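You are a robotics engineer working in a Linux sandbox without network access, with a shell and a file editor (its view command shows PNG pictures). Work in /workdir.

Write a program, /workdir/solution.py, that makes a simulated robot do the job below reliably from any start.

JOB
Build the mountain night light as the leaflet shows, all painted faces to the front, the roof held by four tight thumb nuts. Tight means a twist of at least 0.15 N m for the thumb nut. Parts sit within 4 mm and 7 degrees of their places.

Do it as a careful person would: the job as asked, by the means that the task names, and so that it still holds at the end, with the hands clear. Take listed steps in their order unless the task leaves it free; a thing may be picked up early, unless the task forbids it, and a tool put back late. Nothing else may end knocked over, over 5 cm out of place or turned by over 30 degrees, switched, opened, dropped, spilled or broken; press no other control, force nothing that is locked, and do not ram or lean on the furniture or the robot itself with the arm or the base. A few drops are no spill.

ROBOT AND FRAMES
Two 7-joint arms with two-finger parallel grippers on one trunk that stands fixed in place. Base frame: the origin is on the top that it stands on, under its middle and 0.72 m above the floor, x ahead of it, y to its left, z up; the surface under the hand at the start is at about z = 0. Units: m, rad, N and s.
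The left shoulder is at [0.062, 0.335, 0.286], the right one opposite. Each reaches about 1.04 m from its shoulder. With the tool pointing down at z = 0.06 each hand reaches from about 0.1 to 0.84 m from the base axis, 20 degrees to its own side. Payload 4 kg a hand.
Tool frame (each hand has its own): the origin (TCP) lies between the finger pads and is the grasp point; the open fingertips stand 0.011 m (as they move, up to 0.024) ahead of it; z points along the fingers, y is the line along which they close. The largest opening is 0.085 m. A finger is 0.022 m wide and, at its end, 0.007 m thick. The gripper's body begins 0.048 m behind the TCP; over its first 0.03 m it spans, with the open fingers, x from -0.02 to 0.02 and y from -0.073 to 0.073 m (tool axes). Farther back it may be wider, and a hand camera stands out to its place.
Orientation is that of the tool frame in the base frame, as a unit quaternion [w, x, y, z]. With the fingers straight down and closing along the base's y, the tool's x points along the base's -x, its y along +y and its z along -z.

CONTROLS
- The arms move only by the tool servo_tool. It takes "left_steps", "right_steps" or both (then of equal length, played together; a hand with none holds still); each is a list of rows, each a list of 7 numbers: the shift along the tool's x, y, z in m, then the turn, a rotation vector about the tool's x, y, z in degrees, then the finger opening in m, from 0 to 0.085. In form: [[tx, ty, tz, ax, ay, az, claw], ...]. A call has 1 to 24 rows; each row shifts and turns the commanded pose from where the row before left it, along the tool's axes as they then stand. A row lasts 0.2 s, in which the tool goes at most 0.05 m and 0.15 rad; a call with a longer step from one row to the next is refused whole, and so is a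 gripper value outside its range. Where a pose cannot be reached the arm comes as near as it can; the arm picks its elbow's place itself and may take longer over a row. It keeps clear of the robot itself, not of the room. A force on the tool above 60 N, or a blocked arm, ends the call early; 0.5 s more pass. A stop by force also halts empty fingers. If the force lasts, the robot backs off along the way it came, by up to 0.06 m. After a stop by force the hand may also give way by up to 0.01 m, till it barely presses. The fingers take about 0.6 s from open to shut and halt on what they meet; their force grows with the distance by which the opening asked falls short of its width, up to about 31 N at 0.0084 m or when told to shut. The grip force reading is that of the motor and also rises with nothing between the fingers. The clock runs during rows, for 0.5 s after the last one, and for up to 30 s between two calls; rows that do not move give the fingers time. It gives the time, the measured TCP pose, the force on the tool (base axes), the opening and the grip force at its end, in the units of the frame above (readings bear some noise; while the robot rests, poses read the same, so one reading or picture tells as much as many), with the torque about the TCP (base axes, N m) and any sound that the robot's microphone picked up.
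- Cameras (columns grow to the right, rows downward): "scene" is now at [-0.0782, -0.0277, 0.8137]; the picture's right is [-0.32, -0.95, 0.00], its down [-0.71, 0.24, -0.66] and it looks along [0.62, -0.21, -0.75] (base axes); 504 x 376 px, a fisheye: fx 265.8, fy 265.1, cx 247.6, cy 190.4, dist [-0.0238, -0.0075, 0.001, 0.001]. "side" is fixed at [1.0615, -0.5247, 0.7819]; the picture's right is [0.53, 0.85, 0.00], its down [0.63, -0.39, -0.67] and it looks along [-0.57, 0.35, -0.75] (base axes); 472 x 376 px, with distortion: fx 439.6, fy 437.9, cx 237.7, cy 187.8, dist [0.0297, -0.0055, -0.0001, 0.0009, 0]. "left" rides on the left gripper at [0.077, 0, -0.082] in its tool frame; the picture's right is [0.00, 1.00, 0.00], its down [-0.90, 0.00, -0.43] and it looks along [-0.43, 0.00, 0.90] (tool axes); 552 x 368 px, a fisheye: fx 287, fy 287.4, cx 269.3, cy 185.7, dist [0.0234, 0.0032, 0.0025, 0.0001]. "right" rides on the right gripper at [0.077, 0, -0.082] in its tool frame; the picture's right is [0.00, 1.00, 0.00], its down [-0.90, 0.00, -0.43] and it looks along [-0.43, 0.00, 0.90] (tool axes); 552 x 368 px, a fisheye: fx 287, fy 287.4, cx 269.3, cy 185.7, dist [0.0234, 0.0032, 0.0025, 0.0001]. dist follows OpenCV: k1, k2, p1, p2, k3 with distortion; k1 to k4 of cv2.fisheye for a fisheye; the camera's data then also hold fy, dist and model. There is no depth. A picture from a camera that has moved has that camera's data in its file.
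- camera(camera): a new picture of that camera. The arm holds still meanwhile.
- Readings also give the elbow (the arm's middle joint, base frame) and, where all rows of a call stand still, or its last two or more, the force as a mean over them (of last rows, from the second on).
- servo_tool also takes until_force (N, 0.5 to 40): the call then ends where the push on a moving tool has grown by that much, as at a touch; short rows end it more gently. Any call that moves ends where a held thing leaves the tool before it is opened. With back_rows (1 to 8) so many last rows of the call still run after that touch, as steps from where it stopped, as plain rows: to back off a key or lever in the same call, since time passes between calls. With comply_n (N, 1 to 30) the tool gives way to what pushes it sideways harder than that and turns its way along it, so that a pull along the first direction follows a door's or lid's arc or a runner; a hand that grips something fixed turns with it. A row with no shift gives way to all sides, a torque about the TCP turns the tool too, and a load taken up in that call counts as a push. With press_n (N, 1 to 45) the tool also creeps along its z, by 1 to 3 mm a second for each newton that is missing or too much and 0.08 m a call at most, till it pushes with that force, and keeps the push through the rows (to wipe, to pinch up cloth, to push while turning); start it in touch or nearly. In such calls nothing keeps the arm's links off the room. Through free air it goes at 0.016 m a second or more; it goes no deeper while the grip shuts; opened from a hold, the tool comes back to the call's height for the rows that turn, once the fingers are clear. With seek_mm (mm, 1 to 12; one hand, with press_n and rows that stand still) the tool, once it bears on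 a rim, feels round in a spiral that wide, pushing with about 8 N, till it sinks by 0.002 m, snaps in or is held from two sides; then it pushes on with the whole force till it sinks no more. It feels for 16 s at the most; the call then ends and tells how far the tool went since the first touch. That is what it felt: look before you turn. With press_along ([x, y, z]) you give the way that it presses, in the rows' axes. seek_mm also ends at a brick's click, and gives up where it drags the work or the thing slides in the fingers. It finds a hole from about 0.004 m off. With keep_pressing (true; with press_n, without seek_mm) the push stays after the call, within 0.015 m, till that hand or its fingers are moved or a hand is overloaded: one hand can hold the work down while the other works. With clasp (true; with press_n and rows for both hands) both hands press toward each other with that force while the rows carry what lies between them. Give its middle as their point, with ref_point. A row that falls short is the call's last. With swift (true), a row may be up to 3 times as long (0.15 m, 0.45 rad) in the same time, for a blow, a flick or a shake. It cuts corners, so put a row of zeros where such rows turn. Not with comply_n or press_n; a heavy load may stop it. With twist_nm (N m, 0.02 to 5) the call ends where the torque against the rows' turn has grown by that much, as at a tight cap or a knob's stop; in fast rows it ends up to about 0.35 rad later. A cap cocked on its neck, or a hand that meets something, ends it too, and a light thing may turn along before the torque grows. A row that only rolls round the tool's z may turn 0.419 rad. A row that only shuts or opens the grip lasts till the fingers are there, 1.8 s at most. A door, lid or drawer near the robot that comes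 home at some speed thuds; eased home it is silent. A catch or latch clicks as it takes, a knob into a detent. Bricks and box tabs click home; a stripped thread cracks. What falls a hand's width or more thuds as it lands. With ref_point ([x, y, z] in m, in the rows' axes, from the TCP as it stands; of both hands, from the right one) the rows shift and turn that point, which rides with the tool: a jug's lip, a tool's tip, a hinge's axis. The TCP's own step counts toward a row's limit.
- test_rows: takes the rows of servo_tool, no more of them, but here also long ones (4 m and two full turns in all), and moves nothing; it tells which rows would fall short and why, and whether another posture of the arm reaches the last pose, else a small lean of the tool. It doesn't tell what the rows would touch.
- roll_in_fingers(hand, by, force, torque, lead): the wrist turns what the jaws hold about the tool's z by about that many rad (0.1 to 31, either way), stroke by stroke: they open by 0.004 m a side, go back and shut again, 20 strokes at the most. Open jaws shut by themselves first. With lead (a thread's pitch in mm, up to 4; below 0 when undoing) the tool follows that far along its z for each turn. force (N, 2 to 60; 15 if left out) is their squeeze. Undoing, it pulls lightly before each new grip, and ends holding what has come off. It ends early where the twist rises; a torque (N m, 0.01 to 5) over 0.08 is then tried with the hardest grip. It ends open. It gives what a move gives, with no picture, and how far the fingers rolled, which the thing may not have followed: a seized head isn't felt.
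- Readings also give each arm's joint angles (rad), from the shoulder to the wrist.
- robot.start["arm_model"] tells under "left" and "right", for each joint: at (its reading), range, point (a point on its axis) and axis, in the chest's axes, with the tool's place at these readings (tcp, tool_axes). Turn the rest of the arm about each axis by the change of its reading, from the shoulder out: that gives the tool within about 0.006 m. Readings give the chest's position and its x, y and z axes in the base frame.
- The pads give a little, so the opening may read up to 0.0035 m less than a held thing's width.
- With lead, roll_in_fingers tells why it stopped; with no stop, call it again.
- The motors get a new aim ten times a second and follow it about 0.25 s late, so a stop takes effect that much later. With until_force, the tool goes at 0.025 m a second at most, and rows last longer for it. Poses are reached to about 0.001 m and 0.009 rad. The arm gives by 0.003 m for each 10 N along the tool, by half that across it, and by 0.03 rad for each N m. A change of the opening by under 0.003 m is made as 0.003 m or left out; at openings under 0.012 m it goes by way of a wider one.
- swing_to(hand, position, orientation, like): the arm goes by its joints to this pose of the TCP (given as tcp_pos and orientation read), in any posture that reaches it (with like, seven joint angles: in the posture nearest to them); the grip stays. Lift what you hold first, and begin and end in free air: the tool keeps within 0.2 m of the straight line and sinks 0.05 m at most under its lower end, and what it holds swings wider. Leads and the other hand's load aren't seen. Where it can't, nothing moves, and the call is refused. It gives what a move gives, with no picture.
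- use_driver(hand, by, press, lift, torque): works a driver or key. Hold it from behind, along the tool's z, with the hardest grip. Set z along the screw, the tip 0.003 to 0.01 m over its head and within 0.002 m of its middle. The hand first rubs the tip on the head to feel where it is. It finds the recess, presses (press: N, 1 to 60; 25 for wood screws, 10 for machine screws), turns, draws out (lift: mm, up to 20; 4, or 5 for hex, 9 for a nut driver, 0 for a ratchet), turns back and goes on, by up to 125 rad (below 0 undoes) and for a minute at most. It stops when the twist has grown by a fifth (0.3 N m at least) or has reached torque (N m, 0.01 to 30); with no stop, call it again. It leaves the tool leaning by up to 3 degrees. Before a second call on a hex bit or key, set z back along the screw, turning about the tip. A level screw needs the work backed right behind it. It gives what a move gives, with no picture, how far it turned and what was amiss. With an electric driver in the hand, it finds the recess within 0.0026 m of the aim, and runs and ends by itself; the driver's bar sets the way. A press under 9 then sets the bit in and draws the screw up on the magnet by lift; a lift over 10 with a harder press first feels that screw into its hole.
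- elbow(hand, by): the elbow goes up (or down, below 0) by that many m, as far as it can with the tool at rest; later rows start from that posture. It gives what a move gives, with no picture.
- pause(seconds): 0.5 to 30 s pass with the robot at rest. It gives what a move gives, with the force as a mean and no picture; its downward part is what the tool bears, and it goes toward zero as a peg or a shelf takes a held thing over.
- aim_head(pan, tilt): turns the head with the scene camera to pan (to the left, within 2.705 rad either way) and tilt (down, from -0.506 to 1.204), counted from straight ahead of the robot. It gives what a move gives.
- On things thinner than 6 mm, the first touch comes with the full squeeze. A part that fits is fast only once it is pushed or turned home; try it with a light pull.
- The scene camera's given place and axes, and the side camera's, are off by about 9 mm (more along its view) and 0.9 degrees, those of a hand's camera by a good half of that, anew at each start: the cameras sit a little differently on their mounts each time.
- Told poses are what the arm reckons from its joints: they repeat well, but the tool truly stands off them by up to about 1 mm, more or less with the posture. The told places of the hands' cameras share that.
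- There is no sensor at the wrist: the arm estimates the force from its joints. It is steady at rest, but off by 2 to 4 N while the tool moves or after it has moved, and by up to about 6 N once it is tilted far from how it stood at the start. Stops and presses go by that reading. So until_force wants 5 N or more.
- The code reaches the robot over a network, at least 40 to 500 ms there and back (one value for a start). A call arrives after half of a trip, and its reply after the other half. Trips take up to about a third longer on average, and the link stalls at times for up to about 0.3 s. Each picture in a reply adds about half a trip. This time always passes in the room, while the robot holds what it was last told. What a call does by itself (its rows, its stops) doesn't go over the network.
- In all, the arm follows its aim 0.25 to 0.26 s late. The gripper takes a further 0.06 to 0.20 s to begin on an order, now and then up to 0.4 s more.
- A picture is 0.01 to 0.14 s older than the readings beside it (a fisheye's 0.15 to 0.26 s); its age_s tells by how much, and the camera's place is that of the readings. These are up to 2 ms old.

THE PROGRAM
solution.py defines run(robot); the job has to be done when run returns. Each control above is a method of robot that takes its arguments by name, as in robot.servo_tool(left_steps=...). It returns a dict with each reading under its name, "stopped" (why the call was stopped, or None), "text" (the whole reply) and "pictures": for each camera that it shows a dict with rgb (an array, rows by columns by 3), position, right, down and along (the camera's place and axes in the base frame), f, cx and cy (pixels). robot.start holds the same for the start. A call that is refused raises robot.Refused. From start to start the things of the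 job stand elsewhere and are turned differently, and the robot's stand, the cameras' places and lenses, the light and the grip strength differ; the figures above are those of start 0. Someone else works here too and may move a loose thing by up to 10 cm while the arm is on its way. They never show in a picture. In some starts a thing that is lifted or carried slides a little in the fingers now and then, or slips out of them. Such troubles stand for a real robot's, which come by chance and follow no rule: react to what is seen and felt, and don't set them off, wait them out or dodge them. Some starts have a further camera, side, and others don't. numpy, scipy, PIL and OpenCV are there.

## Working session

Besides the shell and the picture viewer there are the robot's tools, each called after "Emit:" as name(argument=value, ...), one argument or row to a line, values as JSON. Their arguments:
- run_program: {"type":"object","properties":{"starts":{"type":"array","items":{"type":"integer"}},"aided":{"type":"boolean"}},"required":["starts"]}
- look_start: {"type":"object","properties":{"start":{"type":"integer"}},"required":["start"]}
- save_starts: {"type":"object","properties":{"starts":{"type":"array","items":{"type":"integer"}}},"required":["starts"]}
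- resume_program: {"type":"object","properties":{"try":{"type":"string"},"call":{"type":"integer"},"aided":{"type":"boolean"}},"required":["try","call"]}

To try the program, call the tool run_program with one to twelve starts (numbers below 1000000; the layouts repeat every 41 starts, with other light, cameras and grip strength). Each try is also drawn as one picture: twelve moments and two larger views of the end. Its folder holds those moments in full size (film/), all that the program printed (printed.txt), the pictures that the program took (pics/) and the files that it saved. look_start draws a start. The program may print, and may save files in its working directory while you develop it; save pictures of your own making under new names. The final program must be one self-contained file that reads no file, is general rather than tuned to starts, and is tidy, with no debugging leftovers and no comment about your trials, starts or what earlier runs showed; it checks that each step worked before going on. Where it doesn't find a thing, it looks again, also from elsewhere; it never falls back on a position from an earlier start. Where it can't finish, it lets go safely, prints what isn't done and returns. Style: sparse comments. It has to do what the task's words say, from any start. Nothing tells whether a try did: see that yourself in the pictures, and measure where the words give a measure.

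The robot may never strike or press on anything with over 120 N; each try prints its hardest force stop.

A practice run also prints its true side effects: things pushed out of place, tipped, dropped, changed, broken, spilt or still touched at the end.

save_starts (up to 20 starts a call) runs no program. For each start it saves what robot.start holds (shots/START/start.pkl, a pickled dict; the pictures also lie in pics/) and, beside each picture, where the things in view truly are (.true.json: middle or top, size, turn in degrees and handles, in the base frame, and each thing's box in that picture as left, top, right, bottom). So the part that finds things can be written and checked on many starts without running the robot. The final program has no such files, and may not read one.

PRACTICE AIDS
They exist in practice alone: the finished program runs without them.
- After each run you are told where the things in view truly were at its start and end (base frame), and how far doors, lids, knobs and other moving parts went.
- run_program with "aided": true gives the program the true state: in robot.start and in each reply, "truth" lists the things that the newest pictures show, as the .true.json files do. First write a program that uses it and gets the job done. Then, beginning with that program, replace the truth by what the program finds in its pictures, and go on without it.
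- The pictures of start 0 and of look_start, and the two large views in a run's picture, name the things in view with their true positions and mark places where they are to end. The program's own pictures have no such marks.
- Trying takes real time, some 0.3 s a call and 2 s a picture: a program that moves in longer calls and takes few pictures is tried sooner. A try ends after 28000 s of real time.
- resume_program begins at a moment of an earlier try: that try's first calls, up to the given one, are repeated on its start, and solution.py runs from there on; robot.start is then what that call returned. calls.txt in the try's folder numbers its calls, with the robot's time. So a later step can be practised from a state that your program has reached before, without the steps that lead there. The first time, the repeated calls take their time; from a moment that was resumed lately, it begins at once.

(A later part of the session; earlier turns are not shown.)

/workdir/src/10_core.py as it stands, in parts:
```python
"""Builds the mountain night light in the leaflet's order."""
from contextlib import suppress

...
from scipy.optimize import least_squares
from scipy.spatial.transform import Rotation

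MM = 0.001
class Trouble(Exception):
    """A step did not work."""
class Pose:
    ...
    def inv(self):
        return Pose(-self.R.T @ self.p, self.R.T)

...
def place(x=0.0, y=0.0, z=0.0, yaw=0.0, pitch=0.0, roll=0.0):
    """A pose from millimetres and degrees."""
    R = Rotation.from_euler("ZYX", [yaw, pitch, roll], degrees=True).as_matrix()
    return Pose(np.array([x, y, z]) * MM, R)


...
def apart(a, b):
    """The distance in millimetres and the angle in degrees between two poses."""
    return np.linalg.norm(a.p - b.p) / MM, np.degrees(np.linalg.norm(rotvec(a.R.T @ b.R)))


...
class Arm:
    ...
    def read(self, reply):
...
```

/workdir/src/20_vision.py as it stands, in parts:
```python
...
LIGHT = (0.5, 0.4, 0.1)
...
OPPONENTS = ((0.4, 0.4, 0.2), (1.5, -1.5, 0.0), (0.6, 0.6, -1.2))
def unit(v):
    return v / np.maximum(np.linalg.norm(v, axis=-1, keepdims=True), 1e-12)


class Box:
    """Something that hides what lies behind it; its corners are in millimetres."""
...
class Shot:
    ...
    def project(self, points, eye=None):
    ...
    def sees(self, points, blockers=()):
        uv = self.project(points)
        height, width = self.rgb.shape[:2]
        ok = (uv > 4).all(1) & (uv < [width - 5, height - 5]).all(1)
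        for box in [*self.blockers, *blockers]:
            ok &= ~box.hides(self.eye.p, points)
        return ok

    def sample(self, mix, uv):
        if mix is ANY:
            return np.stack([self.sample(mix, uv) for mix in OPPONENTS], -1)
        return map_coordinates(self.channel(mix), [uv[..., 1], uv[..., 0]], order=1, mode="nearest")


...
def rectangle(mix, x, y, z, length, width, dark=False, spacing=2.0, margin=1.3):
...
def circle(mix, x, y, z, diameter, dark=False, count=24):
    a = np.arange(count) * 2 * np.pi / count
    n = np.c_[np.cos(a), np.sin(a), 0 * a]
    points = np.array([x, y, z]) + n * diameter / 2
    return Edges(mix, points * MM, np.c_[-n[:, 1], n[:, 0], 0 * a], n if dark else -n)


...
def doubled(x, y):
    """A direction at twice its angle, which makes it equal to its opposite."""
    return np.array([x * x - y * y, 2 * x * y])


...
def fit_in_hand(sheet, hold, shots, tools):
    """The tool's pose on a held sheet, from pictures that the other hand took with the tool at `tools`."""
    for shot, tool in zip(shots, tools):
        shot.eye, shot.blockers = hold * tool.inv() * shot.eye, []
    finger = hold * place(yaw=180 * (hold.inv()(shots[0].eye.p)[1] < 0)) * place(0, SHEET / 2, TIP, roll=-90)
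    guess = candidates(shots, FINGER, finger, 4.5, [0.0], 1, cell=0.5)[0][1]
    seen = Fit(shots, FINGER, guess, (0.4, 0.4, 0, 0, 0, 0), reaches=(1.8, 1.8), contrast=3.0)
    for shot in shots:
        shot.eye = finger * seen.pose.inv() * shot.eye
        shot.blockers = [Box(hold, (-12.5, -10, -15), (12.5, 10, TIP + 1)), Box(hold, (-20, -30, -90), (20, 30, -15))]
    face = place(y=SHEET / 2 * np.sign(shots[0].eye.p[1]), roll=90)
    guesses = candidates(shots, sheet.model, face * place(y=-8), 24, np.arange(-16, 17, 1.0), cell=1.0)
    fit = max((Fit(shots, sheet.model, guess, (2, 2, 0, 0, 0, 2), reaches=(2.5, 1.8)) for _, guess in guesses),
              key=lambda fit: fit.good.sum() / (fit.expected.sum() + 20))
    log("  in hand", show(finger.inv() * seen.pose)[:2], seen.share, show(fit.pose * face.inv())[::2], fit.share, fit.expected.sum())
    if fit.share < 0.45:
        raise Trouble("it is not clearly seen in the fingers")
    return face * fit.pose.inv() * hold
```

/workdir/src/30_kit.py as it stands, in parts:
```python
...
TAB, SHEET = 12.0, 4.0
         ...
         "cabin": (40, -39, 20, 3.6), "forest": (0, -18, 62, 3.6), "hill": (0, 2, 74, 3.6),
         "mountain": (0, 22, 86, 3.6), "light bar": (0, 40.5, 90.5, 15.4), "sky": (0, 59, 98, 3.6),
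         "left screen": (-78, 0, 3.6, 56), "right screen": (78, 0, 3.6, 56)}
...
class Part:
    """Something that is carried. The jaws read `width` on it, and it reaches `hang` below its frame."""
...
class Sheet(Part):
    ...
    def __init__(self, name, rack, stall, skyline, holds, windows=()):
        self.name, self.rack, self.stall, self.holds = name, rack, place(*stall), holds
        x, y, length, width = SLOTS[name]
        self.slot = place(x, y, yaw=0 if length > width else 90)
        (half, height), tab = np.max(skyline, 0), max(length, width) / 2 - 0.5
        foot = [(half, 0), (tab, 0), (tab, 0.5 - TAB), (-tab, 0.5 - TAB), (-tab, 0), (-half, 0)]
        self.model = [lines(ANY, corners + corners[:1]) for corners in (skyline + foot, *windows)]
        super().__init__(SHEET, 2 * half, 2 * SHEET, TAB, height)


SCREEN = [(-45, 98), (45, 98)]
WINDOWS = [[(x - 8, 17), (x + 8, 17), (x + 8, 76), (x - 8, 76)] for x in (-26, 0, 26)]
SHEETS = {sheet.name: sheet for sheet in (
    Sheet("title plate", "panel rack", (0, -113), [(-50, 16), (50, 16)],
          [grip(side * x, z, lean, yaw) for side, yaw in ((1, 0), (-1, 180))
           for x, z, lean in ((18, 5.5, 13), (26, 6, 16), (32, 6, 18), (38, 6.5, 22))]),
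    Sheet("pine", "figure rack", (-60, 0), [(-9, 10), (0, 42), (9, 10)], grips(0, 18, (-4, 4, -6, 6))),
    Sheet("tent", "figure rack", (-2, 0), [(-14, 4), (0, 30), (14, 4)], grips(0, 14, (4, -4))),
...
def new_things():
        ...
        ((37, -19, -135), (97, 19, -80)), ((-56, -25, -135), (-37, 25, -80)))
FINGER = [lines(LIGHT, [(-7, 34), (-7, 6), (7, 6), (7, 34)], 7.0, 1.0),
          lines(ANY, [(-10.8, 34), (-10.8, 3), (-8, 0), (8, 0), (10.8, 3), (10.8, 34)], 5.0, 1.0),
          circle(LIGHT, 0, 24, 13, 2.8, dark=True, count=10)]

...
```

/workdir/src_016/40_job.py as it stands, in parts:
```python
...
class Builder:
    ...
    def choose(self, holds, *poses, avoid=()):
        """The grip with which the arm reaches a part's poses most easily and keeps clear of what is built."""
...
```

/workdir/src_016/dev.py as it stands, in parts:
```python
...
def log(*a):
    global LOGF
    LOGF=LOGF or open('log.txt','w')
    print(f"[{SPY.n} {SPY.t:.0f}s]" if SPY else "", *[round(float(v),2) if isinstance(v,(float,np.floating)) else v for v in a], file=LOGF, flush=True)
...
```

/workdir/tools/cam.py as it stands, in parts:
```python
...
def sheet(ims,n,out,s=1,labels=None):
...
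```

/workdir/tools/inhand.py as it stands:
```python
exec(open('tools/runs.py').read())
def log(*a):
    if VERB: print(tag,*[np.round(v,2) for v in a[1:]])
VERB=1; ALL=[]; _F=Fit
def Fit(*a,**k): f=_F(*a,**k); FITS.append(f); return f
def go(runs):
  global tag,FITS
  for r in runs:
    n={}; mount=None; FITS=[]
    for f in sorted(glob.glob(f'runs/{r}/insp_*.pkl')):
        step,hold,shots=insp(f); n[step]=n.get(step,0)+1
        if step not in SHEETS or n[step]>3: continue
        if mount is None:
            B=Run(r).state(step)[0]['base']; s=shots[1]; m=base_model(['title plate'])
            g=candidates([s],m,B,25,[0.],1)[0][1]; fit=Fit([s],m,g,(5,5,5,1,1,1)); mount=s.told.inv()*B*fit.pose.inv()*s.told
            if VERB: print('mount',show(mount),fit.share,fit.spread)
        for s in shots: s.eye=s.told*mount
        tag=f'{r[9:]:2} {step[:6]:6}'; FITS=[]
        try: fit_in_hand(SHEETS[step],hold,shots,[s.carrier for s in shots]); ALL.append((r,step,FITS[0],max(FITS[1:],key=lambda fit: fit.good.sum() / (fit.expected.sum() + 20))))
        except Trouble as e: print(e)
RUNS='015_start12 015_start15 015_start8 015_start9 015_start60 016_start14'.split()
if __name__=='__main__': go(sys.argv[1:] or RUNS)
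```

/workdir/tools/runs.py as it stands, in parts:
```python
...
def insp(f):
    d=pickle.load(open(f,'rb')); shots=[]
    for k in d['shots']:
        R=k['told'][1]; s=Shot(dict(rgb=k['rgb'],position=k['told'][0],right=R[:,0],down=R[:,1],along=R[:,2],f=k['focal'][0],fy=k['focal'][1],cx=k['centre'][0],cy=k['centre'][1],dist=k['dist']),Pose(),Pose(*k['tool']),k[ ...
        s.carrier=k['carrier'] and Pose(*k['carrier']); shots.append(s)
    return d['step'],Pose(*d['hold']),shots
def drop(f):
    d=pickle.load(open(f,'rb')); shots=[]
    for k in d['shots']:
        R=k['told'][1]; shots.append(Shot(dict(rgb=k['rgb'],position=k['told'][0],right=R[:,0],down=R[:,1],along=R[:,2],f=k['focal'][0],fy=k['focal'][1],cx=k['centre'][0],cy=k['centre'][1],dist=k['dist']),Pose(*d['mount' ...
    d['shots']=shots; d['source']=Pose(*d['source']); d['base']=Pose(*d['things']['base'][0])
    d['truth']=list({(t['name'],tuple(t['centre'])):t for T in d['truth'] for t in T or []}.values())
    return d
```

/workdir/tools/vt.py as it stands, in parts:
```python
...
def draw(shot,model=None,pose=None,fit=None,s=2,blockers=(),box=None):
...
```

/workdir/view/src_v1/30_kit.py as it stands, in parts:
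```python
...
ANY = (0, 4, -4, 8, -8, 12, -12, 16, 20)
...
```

```bash
cd /workdir && python3 - <<'E'
s=open('src/30_kit.py').read()
s=s.replace("max(length, width) / 2 - 0.5","max(length, width) / 2 - 1").replace("(tab, 0.5 - TAB), (-tab, 0.5 - TAB)","(tab, -TAB), (-tab, -TAB)")
s=s.replace("(x - 8, 17), (x + 8, 17), (x + 8, 76), (x - 8, 76)","(x - 8, 18), (x + 8, 18), (x + 8, 77), (x - 8, 77)")
s=s.replace("(-7, 6), (7, 6)","(-7, 5), (7, 5)").replace("(-10.8, 3), (-8, 0), (8, 0), (10.8, 3)","(-10.8, 2), (-8, -1), (8, -1), (10.8, 2)").replace("circle(LIGHT, 0, 24, 13,","circle(LIGHT, 0, 23, 13,")
s=s.replace("place(*stall), holds","place(*stall, 0.5), holds")
open('src/30_kit.py','w').write(s)
s=open('src/20_vision.py').read()
s=s.replace('''key=lambda fit: fit.good.sum() / (fit.expected.sum() + 20))''','''key=lambda fit: fit.share - 0.004 * sum(apart(face, fit.pose)))''')
s=s.replace("(2, 2, 0, 0, 0, 2), reaches=(2.5, 1.8))","(2, 2, 0, 0, 0, 2), (), (2.5, 1.8), 6.0)").replace("(0.4, 0.4, 0, 0, 0, 0), reaches=(1.8, 1.8), contrast=3.0)","(0.4, 0.4, 0, 0, 0, 0), (), (1.8, 1.8), 3.0)")
s=s.replace('''    if fit.share < 0.45:
        raise Trouble("it is not clearly seen in the fingers")
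    return face * fit.pose.inv() * hold''','''    return face * fit.pose.inv() * hold if fit.share > 0.45 else hold''')
open('src/20_vision.py','w').write(s)
E
python3 tools/inhand.py  | sed 's/   */ /g' | grep "pine\|tent\|cabin\|forest"
cat > src/25_stray.py <<'E'


def edge_cloud(shots, centre, radius):
    """Points on the edges round a place: for each square millimetre, the height at which the shots agree best."""
    size = 2 * radius
    ticks = np.arange(size) + 0.5 - radius
    coarse = np.meshgrid(*[ticks.reshape(-1, 5).mean(1)] * 2)
    pictures = [cv2.GaussianBlur(shot.rgb @ np.float32(OPPONENTS).T, (0, 0), 0.6) for shot in shots]
    heights, layers = np.arange(-2.0, 165.0), []
    for z in heights:
        points = np.dstack([*coarse, np.full_like(coarse[0], z)]) * MM + [*centre[:2], 0]
        total, seen = 0, 0
        for shot, picture in zip(shots, pictures):
            uv = cv2.resize(np.float32(shot.project(points)), (size, size))
            flat = cv2.remap(picture, uv, None, cv2.INTER_LINEAR, borderMode=cv2.BORDER_REPLICATE)
            slope = np.dstack([cv2.Sobel(flat, cv2.CV_32F, 1, 0), cv2.Sobel(flat, cv2.CV_32F, 0, 1)]) / 8
            total = total + slope / np.sqrt(np.einsum("ijk,ijk->ij", slope, slope) + 6.0 ** 2)[..., None]
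        layers.append(np.sqrt(np.einsum("ijk,ijk->ij", total, total)) / len(shots))
    volume = np.array(layers)
    return volume, heights, ticks
E
cat > /tmp/a.py <<'E'
exec(open('tools/runs.py').read())
from scipy.ndimage import gaussian_filter
ims=[];L=[]
for c in sys.argv[1:]:
    r,n=c.split('/'); d=drop(f'runs/016_start{r}/drop_{int(n):04d}.pkl'); t=time.time()
    V,H,T=edge_cloud(d['shots'],d['source'].p,110); print(time.time()-t)
    S=gaussian_filter(V**4,(0.5,1.5,1.5)); k=S.argmax(0); C=np.take_along_axis(V,k[None],0)[0]
    col=cv2.applyColorMap(np.clip(H[k]*5,0,255).astype(np.uint8),cv2.COLORMAP_TURBO)[...,::-1]*(C>.68)[...,None]
    ims.append(cv2.resize(col[::-1].astype(np.uint8),None,fx=2,fy=2,interpolation=cv2.INTER_NEAREST)); L.append(c)
    ims.append(flat(d['shots'][2],Pose([*d['source'].p[:2],.02]),(-110,110),(-110,110),.5,0)); L.append(d['step'])
sheet(ims,4,'view/a.png',labels=L,s=.85)
E
python3 /tmp/a.py 0/86 10/86 3/87 11/181 2/233 19/328
```

```text
12 pine [ 0.63 -0.15] 0.85 [ 0.51 0.15 -0.07] 0.75 88
12 tent [ 0.6 -0.01] 0.87 [ 1.15 0.3 -0.52] 0.71 90
12 cabin [ 0.13 -0.12] 0.91 [ 1.01 -0.02 0.66] 0.74 103
12 forest [0.03 0.27] 0.86 [-10.71 10.71 0.9 ] 0.77 482
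15 pine [0.03 0.43] 0.91 [ 0.57 0.21 -3.2 ] 0.66 87
15 tent [0.04 0.34] 0.88 [ 0.42 -0.28 -1.3 ] 0.66 92
15 cabin [0.37 0.42] 0.76 [0.11 0.32 1.26] 0.62 94
15 forest [0.14 0.17] 0.89 [ 0.85 0.27 -0.15] 0.68 505
8 pine [0.31 0.28] 0.89 [ 0.91 -0.16 -0.97] 0.74 91
8 tent [0.31 0.44] 0.87 [ 0.58 -0.08 2.29] 0.77 91
8 cabin [0.35 0.51] 0.86 [ 0.89 -0.08 0.03] 0.73 101
8 forest [-0.19 0. ] 0.81 [1.02 0.27 0.17] 0.74 478
9 pine [-0.84 -0.29] 0.86 [ 3.95 -31.46 15.1 ] 0.43 168
9 tent [-0.7 -0.16] 0.81 [ 1.92 2.71 14.06] 0.43 94
9 cabin [-0.61 -0.78] 0.69 [-0.12 1.83 1.03] 0.48 90
9 cabin [-0.78 -0.4 ] 0.79 [-0.4 -1.17 3.45] 0.66 95
9 cabin [-0.25 -0.74] 0.81 [-0.37 -0.99 2.5 ] 0.64 94
9 forest [-0.3 -0.56] 0.81 [-0.44 0.68 0.07] 0.6 499
60 pine [0.57 0.39] 0.84 [-0.31 0.07 -0.42] 0.58 88
60 tent [0.51 0.69] 0.87 [ 0.26 0.78 -3.96] 0.59 88
60 cabin [0.76 0.89] 0.81 [-0.18 0.47 0.24] 0.65 92
14 forest [-0.44 -0.28] 0.86 [ -4.08 -22.07 6.76] 0.71 515
14 forest [-0.42 -0.01] 0.88 [ -3.99 -21.84 6.73] 0.69 514
14 forest [-1. -0.26] 0.82 [ -3.94 -21.46 6.6 ] 0.73 513
1.6646547317504883
1.495178461074829
1.4805705547332764
1.5219018459320068
1.5153462886810303
1.502544641494751
```

View /workdir/view/a.png

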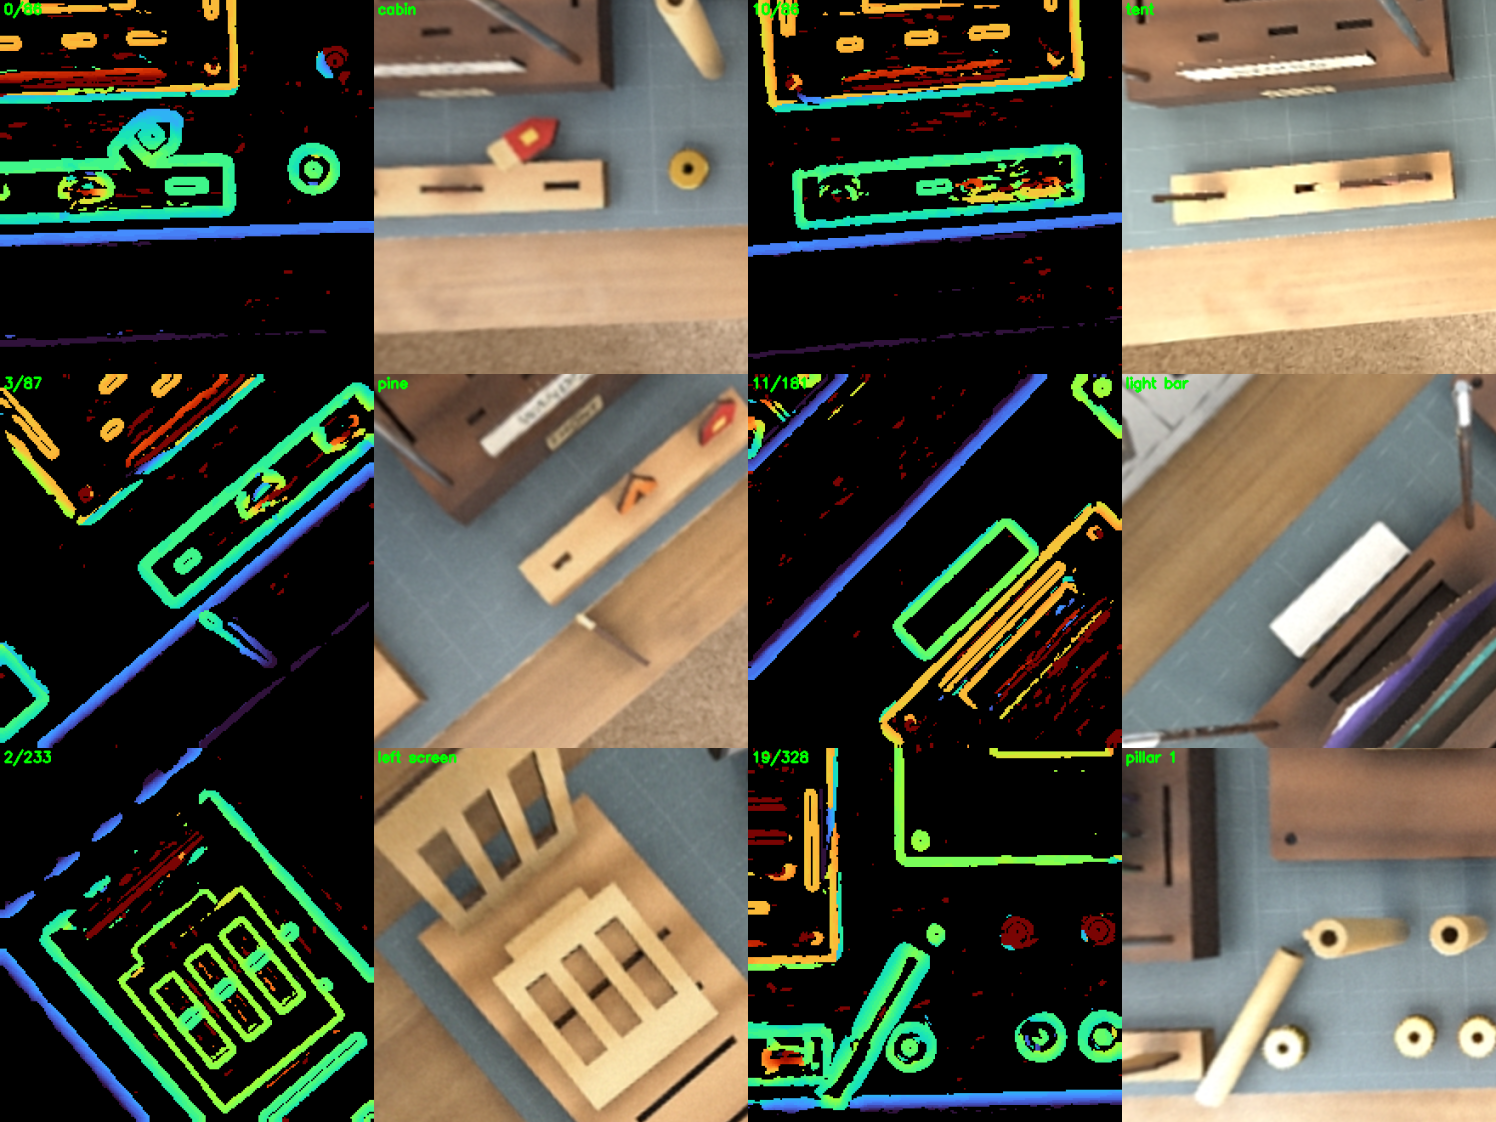

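```bash
cd /workdir && python3 - <<'E'
s=open('src/30_kit.py').read()
s=s.replace("max(length, width) / 2 - 1","max(length, width) / 2").replace("(tab, -TAB), (-tab, -TAB)","(tab, -11.2), (-tab, -11.2)")
s=s.replace("(x - 8, 18), (x + 8, 18), (x + 8, 77), (x - 8, 77)]","(x - 8, 16), (x - 8, 75), (x + 8, 75), (x + 8, 16)]")
s=s.replace("place(*stall, 0.5), holds","place(*stall), holds")
open('src/30_kit.py','w').write(s)
E
python3 tools/inhand.py  | sed 's/   */ /g' | grep "pine\|tent\|cabin" | cut -d']' -f2- | paste - - -
cat > src/25_stray.py <<'E'


def slopes(picture):
    return np.array([cv2.Sobel(picture, cv2.CV_32F, 1, 0), cv2.Sobel(picture, cv2.CV_32F, 0, 1)]) / 8


class Relief:
    """The heights round a place, in millimetres, for each square millimetre."""

    def __init__(self, centre, radius):
        self.corner, self.size = centre[:2] / MM - radius, 2 * radius
        self.cells = np.dstack(np.meshgrid(*[np.arange(self.size) + 0.5] * 2)) + self.corner
        self.heights = np.zeros((self.size, self.size), np.float32)

    def index(self, points):
        i = (points[..., :2] / MM - self.corner).astype(int).clip(0, self.size - 1)
        return i[..., 1], i[..., 0]

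    def add_box(self, box):
        local = (self.cells * MM - box.pose.p[:2]) @ box.pose.R[:2, :2]
        inside = ((local > box.low[:2]) & (local < box.high[:2])).all(-1)
        self.heights[inside] = np.maximum(self.heights[inside], (box.pose.p[2] + box.high[2]) / MM)

    def add_points(self, points):
        np.maximum.at(self.heights, self.index(points), points[:, 2] / MM)

    def widened(self, millimetres):
        wider = copy(self)
        disc = cv2.getStructuringElement(cv2.MORPH_ELLIPSE, (2 * millimetres + 1,) * 2)
        wider.heights = cv2.dilate(self.heights, disc)
        return wider

    def under(self, points):
        """How far some points stand over it."""
        return points[..., 2] / MM - self.heights[self.index(points)]


def edge_cloud(shots, centre, radius):
    """Points on the edges round a place, at the heights at which the shots agree best."""
    area = Relief(centre, radius)
    coarse = area.cells[2::5, 2::5]
    pictures = [cv2.GaussianBlur(shot.rgb @ np.float32(OPPONENTS).T, (0, 0), 0.6) for shot in shots]
    best, crest = np.zeros_like(area.heights), np.zeros(area.heights.shape, bool)
    for z in np.arange(-6.0, 165.0):
        points = np.dstack([coarse, np.full(coarse.shape[:2], z)]) * MM
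        signs = total = 0
        for shot, picture in zip(shots, pictures):
            uv = cv2.resize(np.float32(shot.project(points)), best.shape)
            slope = np.dstack(slopes(cv2.remap(picture, uv, None, cv2.INTER_LINEAR, borderMode=cv2.BORDER_REPLICATE)))
            total = total + slope
            signs = signs + slope / np.sqrt(np.einsum("ijk,ijk->ij", slope, slope) + 36)[..., None]
        accord, strength = (np.sqrt(np.einsum("ijk,ijk->ij", v, v)) / len(shots) for v in (signs, total))
        support = cv2.GaussianBlur(accord ** 4, (0, 0), 1.5)
        better = support > best
        best[better], area.heights[better] = support[better], z
        crest[better] = ((accord > 0.7) & (strength > 0.8 * cv2.dilate(strength, None)))[better]
    points = np.c_[area.cells[crest], area.heights[crest]] * MM
    return points[KDTree(points).query_ball_point(points, 4 * MM, return_length=True) >= 7]


def find_outline(shots, model, thickness, cloud, relief):
    """The pose of a flat outline that passes through a cloud of edge points and lies over a relief."""
    random = np.random.default_rng(0)
    points, along = (np.concatenate([getattr(edges, name) for edges in model]) for name in ("points", "along"))
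    tensors = [doubled(*slopes(shot.rgb @ np.float32(OPPONENTS).T)).sum(-1).transpose(1, 2, 0) for shot in shots]

    def axes(x, y):
        z = unit(np.cross(x, y))
        return np.stack([unit(x), np.cross(z, unit(x)), z], -1)

    def scores(p, R, blur, count):
        some = np.linspace(0, len(points), count, endpoint=False).astype(int)
        world, step = p[:, None] + points[some] @ R.transpose(0, 2, 1), along[some] @ R.transpose(0, 2, 1) * MM
        total = weight = 0
        for shot, tensor in zip(shots, tensors):
            field = cv2.GaussianBlur(tensor, (0, 0), blur)
            size = np.linalg.norm(field, axis=-1)
            field /= (0.5 * size + 0.5 * cv2.dilate(size, None) + 30)[..., None]
            normal = R[:, :, 2] * np.sign(((shot.eye.p - p) * R[:, :, 2]).sum(1))[:, None]
            near = world + normal[:, None] * thickness / 2 * MM
            uv = shot.project(near)
            way = shot.project(near + step) - uv
            u, v = np.rint(uv).astype(int).clip(0, np.array(size.shape[::-1]) - 1).transpose(2, 0, 1)
            length = np.linalg.norm(way, axis=-1) + 1e-9
            total = total + np.maximum(-(doubled(*way.T).T * field[v, u]).sum(-1), 0) / length
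            weight = weight + length + 0.15
        return (total * np.clip(relief.under(world) / 3 + 0.5, -1, 1)).sum(1) / weight.sum(1)

    count = 60000
    i, j, k = (random.integers(n, size=count) for n in (len(cloud), len(cloud), len(points)))
    tangents = np.array([np.linalg.svd(cloud[near] - cloud[near].mean(0))[2][0]
                         for near in KDTree(cloud).query_ball_point(cloud, 7 * MM)])[i] * random.choice([-1, 1], (count, 1))
    planes = [cloud[j] - cloud[i], np.cross(tangents, [0, 0, 1]), 0 * tangents + [0, 0, 1], 0 * tangents]
    across = np.choose(random.integers(4, size=(count, 1)), unit(np.array(planes))) + random.normal(0, 0.05, (count, 3))
    R = axes(tangents, across * random.choice([-1, 1], (count, 1))) @ axes(along[k], np.cross([0, 0, 1], along[k])).transpose(0, 2, 1)
    p = cloud[i] - np.einsum("nij,nj->ni", R, points[k])
    best = np.argsort(-np.concatenate([scores(p[n:n + 5000], R[n:n + 5000], 2.2, 30) for n in range(0, count, 5000)]))
    middle, radius = points.mean(0), points.std(0).max()
    for keep, stride, blur in ((400, 2.5, 2.2), (300, 2, 2.2), (200, 1.5, 1.6), (150, 1.5, 1.6), (100, 1, 1.1),
                               (60, 1, 1.1), (40, 0.7, 0.8), (20, 0.5, 0.8), (12, 0.4, 0.8), (8, 0.3, 0.8)):
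        brood = min(10000 // keep, 200)
        p, R = (np.repeat(v[best[:keep]], brood, 0) for v in (p, R))
        noise = random.normal(0, stride * MM, (len(p), 6)) * (np.arange(len(p)) % brood > 0)[:, None]
        turned = Rotation.from_rotvec(noise[:, 3:] / radius).as_matrix() @ R
        p, R = p + noise[:, :3] + (R - turned) @ middle, turned
        score = scores(p, R, blur, 50).reshape(keep, brood)
        best = (score.argmax(1) + brood * np.arange(keep))[np.argsort(-score.max(1))]
    return score.ravel()[best[0]], Pose(p[best[0]], R[best[0]])
E
sed -i 's/^from contextlib import suppress/from contextlib import suppress\nfrom copy import copy/; s/^from scipy.spatial.transform/from scipy.spatial import KDTree\nfrom scipy.spatial.transform/' src/10_core.py
cat > tools/stray.py <<'E'
exec(open('tools/runs.py').read())
ims=[];L=[]
for c in sys.argv[1:]:
    r,n=c.split('/'); d=drop(f'runs/016_start{r}/drop_{int(n):04d}.pkl'); t=time.time(); shots=d['shots']; step=d['step']
    rel=Relief(d['source'].p,300); th=new_things()
    for k,(a,b) in (('base',(90,70)),('panel rack',(65.3,128)),('figure rack',(82,14))):
        if d['things'][k][0] is None: continue
        P=Pose(*d['things'][k][0]); rel.add_box(Box(P,(-a,-b,-20),(a,b,0)))
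        for nm in d['things'][k][1]:
            if nm in SHEETS and nm!=step: S=SHEETS[nm]; rel.add_box(Box(P*(S.slot if k=='base' else S.stall),*S.box))
    wide=rel.widened(2)
    cloud=edge_cloud(shots,d['source'].p,150); cloud=cloud[wide.under(cloud)>1.8]
    if step in SHEETS: model,thick=SHEETS[step].model,4
    elif step=='light bar': model,thick=[rectangle(ANY,0,0,0,90,26)],0
    else: model,thick=[rectangle(ANY,0,0,0,17,100)],0
    t1=time.time(); sc,P=find_outline(shots,model,thick,cloud,wide)
    key=step.split()[0].replace('left','screen').replace('light','light bar'); pts=np.concatenate([e.points for e in model]); mid=P((pts.max(0)+pts.min(0))/2)
    T=min([t for t in d['truth'] if key in t['name']],key=lambda t:np.linalg.norm(np.array(t['centre'])-d['source'].p)-t['tilt'])
    print(c,step,len(cloud),round(t1-t),round(time.time()-t1),round(sc,2),'err',((mid-T['centre'])/MM).round(1),'tilt',round(np.degrees(np.arccos(P.R[2,1]))),T['tilt'],'yaw',round(P.yaw),T['yaw'],flush=True)
    for s in (shots[1],shots[3]):
        u,v=s.project(mid).astype(int).clip(75,[477,293]); ims.append(draw(s,model,P,box=(u-75,v-75,u+75,v+75))); L.append(c)
sheet(ims,6,'view/a.png',labels=L,s=.85)
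E
python3 tools/stray.py 0/86 10/86 3/87 11/181 3/181 2/233 3/233 19/328 3/328 0/211 11/212 19/234
```

```text
 0.85 [ 0.39 -0.27 0.23] 0.88 83	 0.87 [ 0.84 -0.19 0.36] 0.91 89	 0.91 [ 1.03 -0.77 0.76] 1.0 101
 0.91 [ 0.23 -0.36 -0.14] 0.92 84	 0.88 [ 0.33 -0.55 0.47] 0.96 93	 0.76 [ 0.25 -0.47 0.59] 0.94 95
 0.89 [ 0.53 -0.73 0.53] 0.97 87	 0.87 [ 0.71 -0.59 0.31] 0.93 90	 0.86 [ 0.76 -0.76 0.73] 0.97 99
 0.86 [ 4.27 -26.67 15.33] 0.43 162	 0.81 [-0.13 1.41 -0.66] 0.76 84	 0.69 [ 0.29 0.75 -1.16] 0.65 89
 0.79 [ 0.08 -2.09 1.45] 0.85 96	 0.81 [ 0.11 -1.94 -0.49] 0.82 95	 0.84 [-0.44 -0.15 0.24] 0.86 84
 0.87 [ 0.08 0.23 -0.12] 0.89 87	 0.81 [ 0.06 -0.33 -0.78] 0.96 91	
0/86 cabin 3173 4 6 0.58 err [-0.4 -0.5  0.2] tilt 104 105 yaw 133 -45.0
10/86 tent 2495 4 6 0.51 err [  4.7 -15.8  -2.7] tilt 87 119 yaw -160 -174.0
3/87 pine 2846 4 5 0.65 err [55.  94.5 17.6] tilt 96 107 yaw -164 -35.0
11/181 light bar 5609 4 6 0.78 err [-0.3  0.7  6.2] tilt 92 90 yaw 44 44.0
3/181 light bar 5550 4 6 0.59 err [ 0.4 -1.1  1.8] tilt 96 117 yaw 40 40.0
2/233 left screen 3116 4 6 0.7 err [0.7 0.1 0.1] tilt 90 90 yaw -141 39.0
3/233 left screen 2665 4 6 0.65 err [0.1 0.5 0.2] tilt 103 103 yaw 113 113.0
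19/328 pillar 1 4846 4 6 0.69 err [ 0.5 -1.6  1.4] tilt 89 90 yaw -30 -29.0
3/328 pillar 1 4871 4 6 0.71 err [0.4 0.1 1.2] tilt 90 90 yaw -147 -147.0
0/211 sky 3029 4 6 0.45 err [   4.9 -100.5  -41.4] tilt 90 7 yaw -178 3.0
11/212 sky 2465 4 6 0.52 err [-0.9  2.3 13. ] tilt 171 7 yaw -134 46.0
19/234 left screen 3158 4 6 0.43 err [95.1 95.5 -9.8] tilt 87 7 yaw 106 2.0
```

View /workdir/view/a.png

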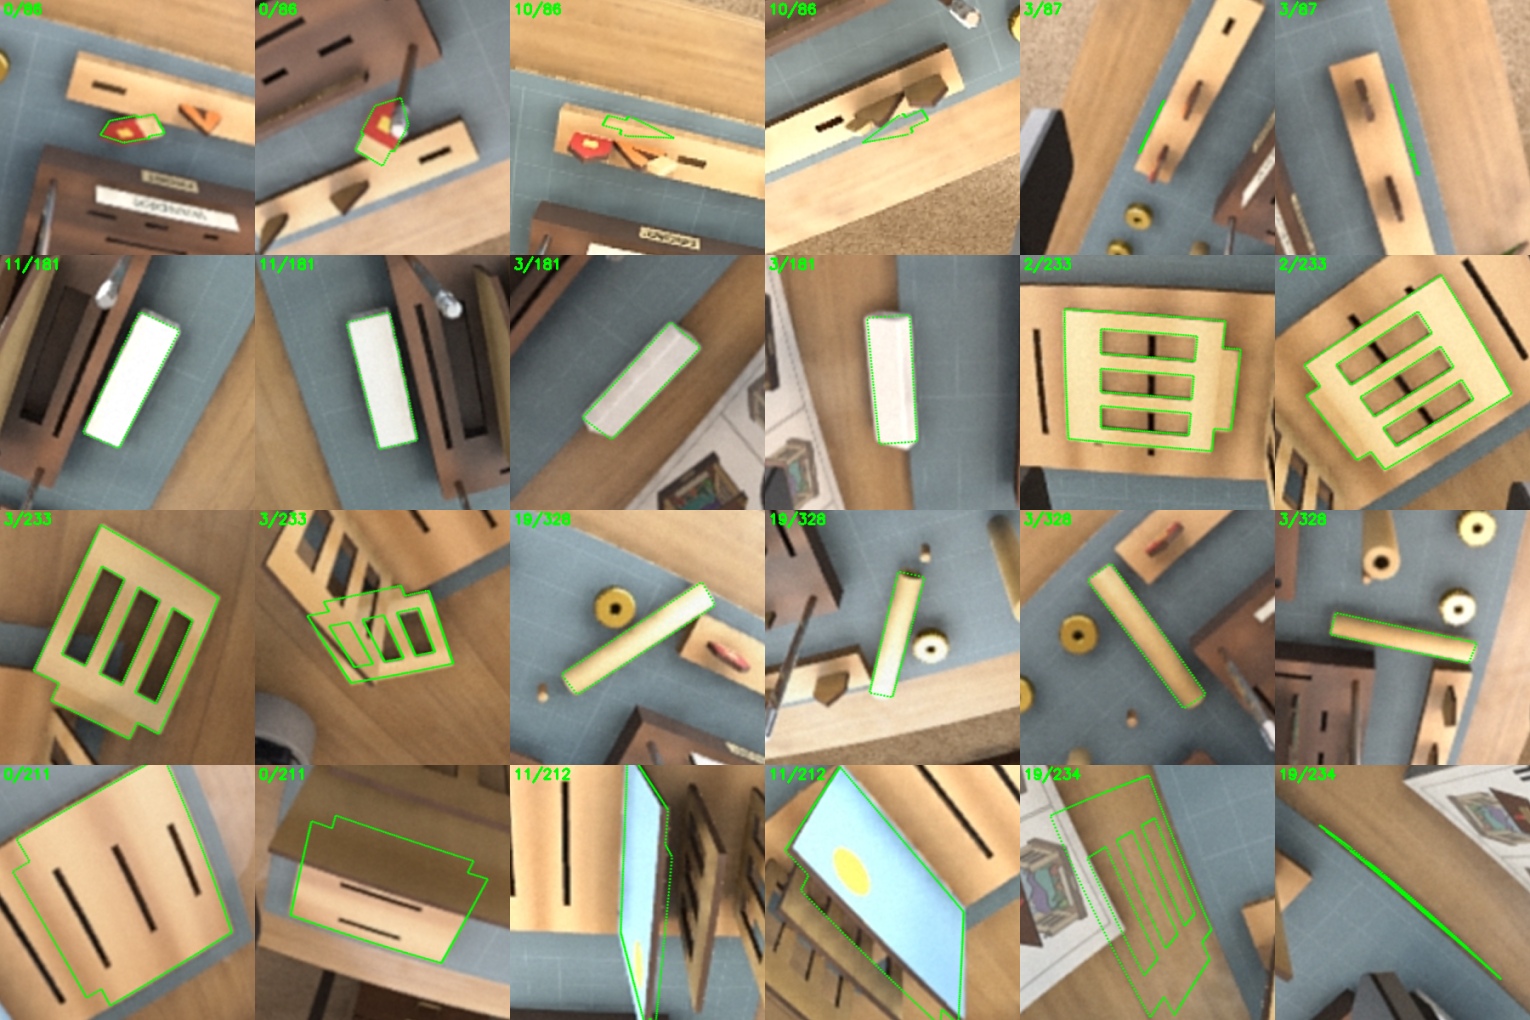

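```bash
cd /workdir && cat > /tmp/a.py <<'E'
exec(open('tools/runs.py').read())
import collections
C=collections.defaultdict(list)
def col(s,P):
    ok=s.sees(P)
    if ok.sum()<2: return None
    uv=s.project(P[ok]).round().astype(int); return np.median(s.rgb[uv[:,1],uv[:,0]],0)
def add(k,c):
    if c is not None: C[k].append(c)
for f in sorted(glob.glob('runs/016_*/drop_*.pkl')):
    d=drop(f); B=d['base']
    if d['step'] not in SHEETS: continue
    for s in d['shots']:
        add('mat',col(s,B(np.array([(-130,-60,-26),(-140,0,-26),(-120,-100,-26)])*MM)))
        add('table',col(s,B(np.array([(-130,-180,-34),(-200,-180,-34),(0,-180,-34)])*MM)))
        for k in ('panel rack','figure rack'):
            if d['things'][k][0] is None: continue
            P=Pose(*d['things'][k][0]); add(k,col(s,P(np.array([(-30,-124,0),(30,-124,0),(0,-124,0)] if k[0]=='p' else [(-30,-10,0),(30,-10,0),(75,0,0)])*MM)))
            load=d['things'][k][1]
            for nm in load:
                S=SHEETS[nm]; Q=P*S.stall; e=unit(Q.inv()(s.eye.p))[1]
                if abs(e)<.25 or k[0]=='p' and nm!=load[0 if e<0 else -1]: continue
                add(nm if e<0 else 'back',col(s,Q(np.array([(x,2*np.sign(e),z) for x in (-6.5,6.5) for z in (5,9)])*MM)))
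for f in sorted(glob.glob('runs/015_*/insp_*.pkl')):
    step,hold,shots=insp(f)
    if step not in ('sky','hill','mountain','left screen','title plate'): continue
    s=shots[0]; Q=s.carrier*hold.inv(); e=Q.inv()(s.eye.p)[1]
    add('obs '+(step if e<0 else 'back'),col(s,Q(np.array([(x,0,7) for x in (-38,-30,0,30,38)])*MM)))
for k,v in C.items():
    v=np.array(v); a=np.log((v[:,1]+10)/(v[:,0]+10)); b=np.log((v[:,2]+10)/(v[:,1]+10))
    print(f'{k:16}',len(v),np.median(v,0),'g/r',np.percentile(a,[10,50,90]),'b/g',np.percentile(b,[10,50,90]))
E
python3 /tmp/a.py
```

```text
mat              88 [144.  162.5 167. ] g/r [0.06 0.1  0.14] b/g [-0.01  0.03  0.07]
table            76 [231.75 198.25 158.  ] g/r [-0.21 -0.17 -0.11] b/g [-0.28 -0.22 -0.16]
figure rack      67 [254.  233.5 182. ] g/r [-0.17 -0.07 -0.  ] b/g [-0.3  -0.24 -0.19]
pine             16 [164.25 209.5   98.5 ] g/r [0.19 0.27 0.35] b/g [-0.81 -0.72 -0.63]
tent             15 [246.  154.5  86.5] g/r [-0.5  -0.42 -0.33] b/g [-0.63 -0.56 -0.48]
cabin            13 [214.5  83.   64. ] g/r [-0.93 -0.85 -0.4 ] b/g [-0.41 -0.26 -0.16]
panel rack       69 [244. 204. 156.] g/r [-0.24 -0.17 -0.11] b/g [-0.31 -0.25 -0.2 ]
forest           13 [80. 98. 75.] g/r [0.1  0.18 0.26] b/g [-0.28 -0.24 -0.2 ]
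back             94 [119.    94.    59.75] g/r [-0.29 -0.23 -0.18] b/g [-0.43 -0.37 -0.32]
sky              3 [140.  167.  189.5] g/r [0.15 0.17 0.18] b/g [0.07 0.07 0.11]
mountain         3 [ 98.5  75.5 128.5] g/r [-0.24 -0.24 -0.22] b/g [0.43 0.46 0.49]
left screen      3 [179. 148. 109.] g/r [-0.32 -0.18 -0.15] b/g [-0.49 -0.32 -0.29]
hill             1 [101.  141.5 127. ] g/r [0.31 0.31 0.31] b/g [-0.1 -0.1 -0.1]
obs title plate  2 [247.  253.5 254. ] g/r [0.01 0.03 0.05] b/g [0. 0. 0.]
obs hill         2 [115.  235.  238.5] g/r [0.65 0.67 0.7 ] b/g [0.01 0.01 0.02]
obs mountain     2 [151.5 131.  236. ] g/r [-0.16 -0.13 -0.1 ] b/g [0.55 0.56 0.56]
obs sky          1 [239. 255. 255.] g/r [0.06 0.06 0.06] b/g [0. 0. 0.]
obs left screen  16 [189.5 173.5 149. ] g/r [-0.1  -0.09 -0.03] b/g [-0.17 -0.14 -0.09]
obs back         11 [164. 143.  99.] g/r [-0.18 -0.13 -0.11] b/g [-0.36 -0.3  -0.28]
```

```bash
cd /workdir && python3 - <<'E'
s=open('src/25_stray.py').read()
s=s[:s.index('def find_outline')]+'''def frames(x, y):
    z = unit(np.cross(x, y))
    return np.stack([unit(x), np.cross(z, unit(x)), z], -1)


class Search:
    """Seeks a part's flat outline, in any attitude, in several shots. Poses are arrays of places and axes."""

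    def __init__(self, shots, part, relief):
        self.shots, self.part, self.relief = shots, part, relief
        self.points, self.along, self.inward = (np.concatenate([getattr(edges, name) for edges in part.outline])
                                                for name in ("points", "along", "up"))
        self.tensors = [np.dstack(doubled(*slopes(shot.rgb @ np.float32(OPPONENTS).T)).sum(-1)) for shot in shots]
        self.tints = [np.array([likeness(shot.rgb, tint) for tint in part.tints]) for shot in shots]
        self.random = np.random.default_rng(0)

    def scores(self, p, R, blur, count):
        some = np.linspace(0, len(self.points), count, endpoint=False).astype(int)
        world, along, inward = (v[some] @ R.transpose(0, 2, 1) for v in (self.points, self.along, self.inward))
        world, total, weight = world + p[:, None], 0, 0
        for shot, tensor, tints in zip(self.shots, self.tensors, self.tints):
            field = cv2.GaussianBlur(tensor, (0, 0), blur)
            size = np.linalg.norm(field, axis=-1)
            field /= (0.5 * size + 0.5 * cv2.dilate(size, None) + 30)[..., None]
            facing = (unit(shot.eye.p - p) * R[:, :, 2]).sum(1, keepdims=True)
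            near = world + (R[:, :, 2] * np.sign(facing))[:, None] * self.part.rim / 2 * MM
            uv, ahead, inside = (shot.project(near + shift * MM) for shift in (0, along, 3 * inward))
            length = np.linalg.norm(ahead - uv, axis=-1) + 1e-9
            edge = np.maximum(-(doubled(*(ahead - uv).T).T * field[shot.pixels(uv)]).sum(-1), 0) / length
            tint = tints[(((facing > 0) & (self.points[some, 1] >= 0)).astype(int), *shot.pixels(inside))]
            clear = np.minimum(abs(facing) / 0.3, 1)
            total, weight = total + clear * edge * (0.3 + 0.7 * tint), weight + clear * length + 0.05
        return (total * np.clip(self.relief.under(world) / 3 + 0.7, -1, 1)).sum(1) / weight.sum(1)

    def guesses(self, cloud, odds, count):
        """Poses that lay some edge of the outline along some edge of the cloud."""
        random = self.random
        first, second = random.choice(len(cloud), (2, count), p=odds / odds.sum())
        on = random.integers(len(self.points), size=count)
        signs = random.choice([-1, 1], (2, count, 1))
        ways = np.array([np.linalg.svd(cloud[near] - cloud[near].mean(0))[2][0]
                         for near in KDTree(cloud).query_ball_point(cloud, 7 * MM)])[first]
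        planes = unit(np.array([cloud[second] - cloud[first], np.cross(ways, [0, 0, 1]), 0 * ways + [0, 0, 1], 0 * ways]))
        across = np.choose(random.integers(4, size=(count, 1)), planes) + random.normal(0, 0.05, (count, 3))
        own = frames(self.along[on], np.cross([0, 0, 1], self.along[on]))
        R = frames(ways * signs[0], across * signs[1]) @ own.transpose(0, 2, 1)
        return cloud[first] - np.einsum("nij,nj->ni", R, self.points[on]), R

    def best(self, p, R):
        """Breeds better poses from the best of some guesses; gives the winner's score and pose."""
        order = np.argsort(-np.concatenate([self.scores(p[n:n + 5000], R[n:n + 5000], 2.2, 30)
                                            for n in range(0, len(p), 5000)]))
        middle, radius = self.points.mean(0), self.points.std(0).max()
        for keep, stride, blur in ((400, 2.5, 2.2), (300, 2, 2.2), (200, 1.5, 1.6), (150, 1.5, 1.6), (100, 1, 1.1),
                                   (60, 1, 1.1), (40, 0.7, 0.8), (20, 0.5, 0.8), (12, 0.4, 0.8), (8, 0.3, 0.8)):
            brood = min(10000 // keep, 200)
            p, R = (np.repeat(v[order[:keep]], brood, 0) for v in (p, R))
            noise = self.random.normal(0, stride * MM, (len(p), 6)) * (np.arange(len(p)) % brood > 0)[:, None]
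            turned = Rotation.from_rotvec(noise[:, 3:] / radius).as_matrix() @ R
            p, R = p + noise[:, :3] + (R - turned) @ middle, turned
            score = self.scores(p, R, blur, 50).reshape(-1, brood)
            order = (score.argmax(1) + brood * np.arange(len(score)))[np.argsort(-score.max(1))]
        return score.max(), Pose(p[order[0]], R[order[0]])
'''
s=s.replace('''class Relief:''','''def likeness(rgb, tint):
    """How alike some colours are to a tint, which is the log of green over red and of blue over green."""
    off = np.diff(np.log(rgb + 10), axis=-1) - tint
    return np.exp(-0.5 * (off ** 2).sum(-1) / (0.08 + 0.2 * np.hypot(*tint)) ** 2)


class Relief:''')
s=s.replace('''    def add_box(''','''    def add_floor(self, shots, tint, height):
        points = np.dstack([self.cells, np.full_like(self.heights, height)]) * MM
        votes = sum(likeness(shot.rgb[shot.pixels(shot.project(points))], tint) > 0.5 for shot in shots)
        self.heights = np.maximum(self.heights, height * cv2.medianBlur(np.float32(votes >= 2), 5))

    def add_box(''')
open('src/25_stray.py','w').write(s)
s=open('src/20_vision.py').read()
s=s.replace('''    def sample(self''','''    def pixels(self, uv):
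        i = np.rint(uv).astype(int).clip(0, np.array(self.rgb.shape[1::-1]) - 1)
        return i[..., 1], i[..., 0]

    def sample(self''')
open('src/20_vision.py','w').write(s)
s=open('tools/stray.py').read()
s=s.replace("    wide=rel.widened(2)","    rel.add_floor(shots,(.1,.03),8.); wide=rel.widened(2)")
s=s.replace("sc,P=find_outline(shots,model,thick,cloud,wide)","""W=(-.15,-.3); part=Part(1,1,1,1); part.outline,part.rim=model,thick
    part.tints=[(0,0)]*2 if step=='light bar' else [W,{'title plate':(0,0),'pine':(.33,-.72),'tent':(-.42,-.56),'cabin':(-.9,-.22),'forest':(.3,-.27),'hill':(.45,-.05),'mountain':(-.2,.5),'sky':(.15,.07)}.get(step,W)]
    Q=Search(shots,part,rel); sc,P=Q.best(*Q.guesses(cloud,np.exp(-np.linalg.norm((cloud-d['source'].p)[:,:2],axis=1)/.05),60000))""")
s=s.replace("    r,n=c.split('/'); d=drop(f'runs/016_start{r}/drop_{int(n):04d}.pkl')","    r,n=c.split('/'); d=drop(f'runs/016_start{r}/drop_{int(n):04d}.pkl')")
open('tools/stray.py','w').write(s)
E
python3 tools/stray.py 0/86 10/86 3/87 11/181 3/181 2/233 3/233 19/328 3/328 0/211 11/212 19/234; for r in 2 4 5 7 10 11 19; do python3 -c "
import pickle,glob
print($r,[(int(f[-8:-4]),pickle.load(open(f,'rb'))['step']) for f in sorted(glob.glob('runs/016_start$r/drop*'))[:2]])"; done
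```

```text
0/86 cabin 2403 4 8 0.58 err [ 0.1 -0.1  0. ] tilt 102 105 yaw -47 -45.0
10/86 tent 1785 4 7 0.39 err [-1.6 -1.2  0.7] tilt 118 119 yaw -172 -174.0
3/87 pine 1908 4 7 0.47 err [-132.6  -11.6   10.4] tilt 93 107 yaw 72 -35.0
11/181 light bar 4637 4 8 0.83 err [-0.2  0.9  6.3] tilt 91 90 yaw 44 44.0
3/181 light bar 4873 4 8 0.53 err [ 0.3 -1.1  1.6] tilt 96 117 yaw 40 40.0
2/233 left screen 2067 4 8 0.66 err [0.5 0.3 0.3] tilt 90 90 yaw 39 39.0
3/233 left screen 2056 3 7 0.61 err [0.1 0.2 0.3] tilt 102 103 yaw -67 113.0
19/328 pillar 1 4234 3 7 0.61 err [-0.  -2.2  1. ] tilt 89 90 yaw -30 -29.0
3/328 pillar 1 4343 4 7 0.71 err [ 0.4 -0.   0.6] tilt 90 90 yaw -147 -147.0
0/211 sky 2189 4 7 0.44 err [   4.7 -100.7  -41.7] tilt 90 7 yaw 2 3.0
11/212 sky 1545 3 7 0.49 err [-1.1  1.8 12.1] tilt 172 7 yaw -135 46.0
19/234 left screen 1981 4 7 0.41 err [-0.4 -4.   3.9] tilt 4 7 yaw 1 2.0
2 [(87, 'pine'), (181, 'light bar')]
4 [(86, 'pine'), (118, 'forest')]
5 [(86, 'cabin'), (139, 'hill')]
7 [(87, 'cabin'), (160, 'mountain')]
10 [(86, 'tent'), (160, 'mountain')]
11 [(87, 'tent'), (181, 'light bar')]
19 [(86, 'tent'), (183, 'light bar')]
```

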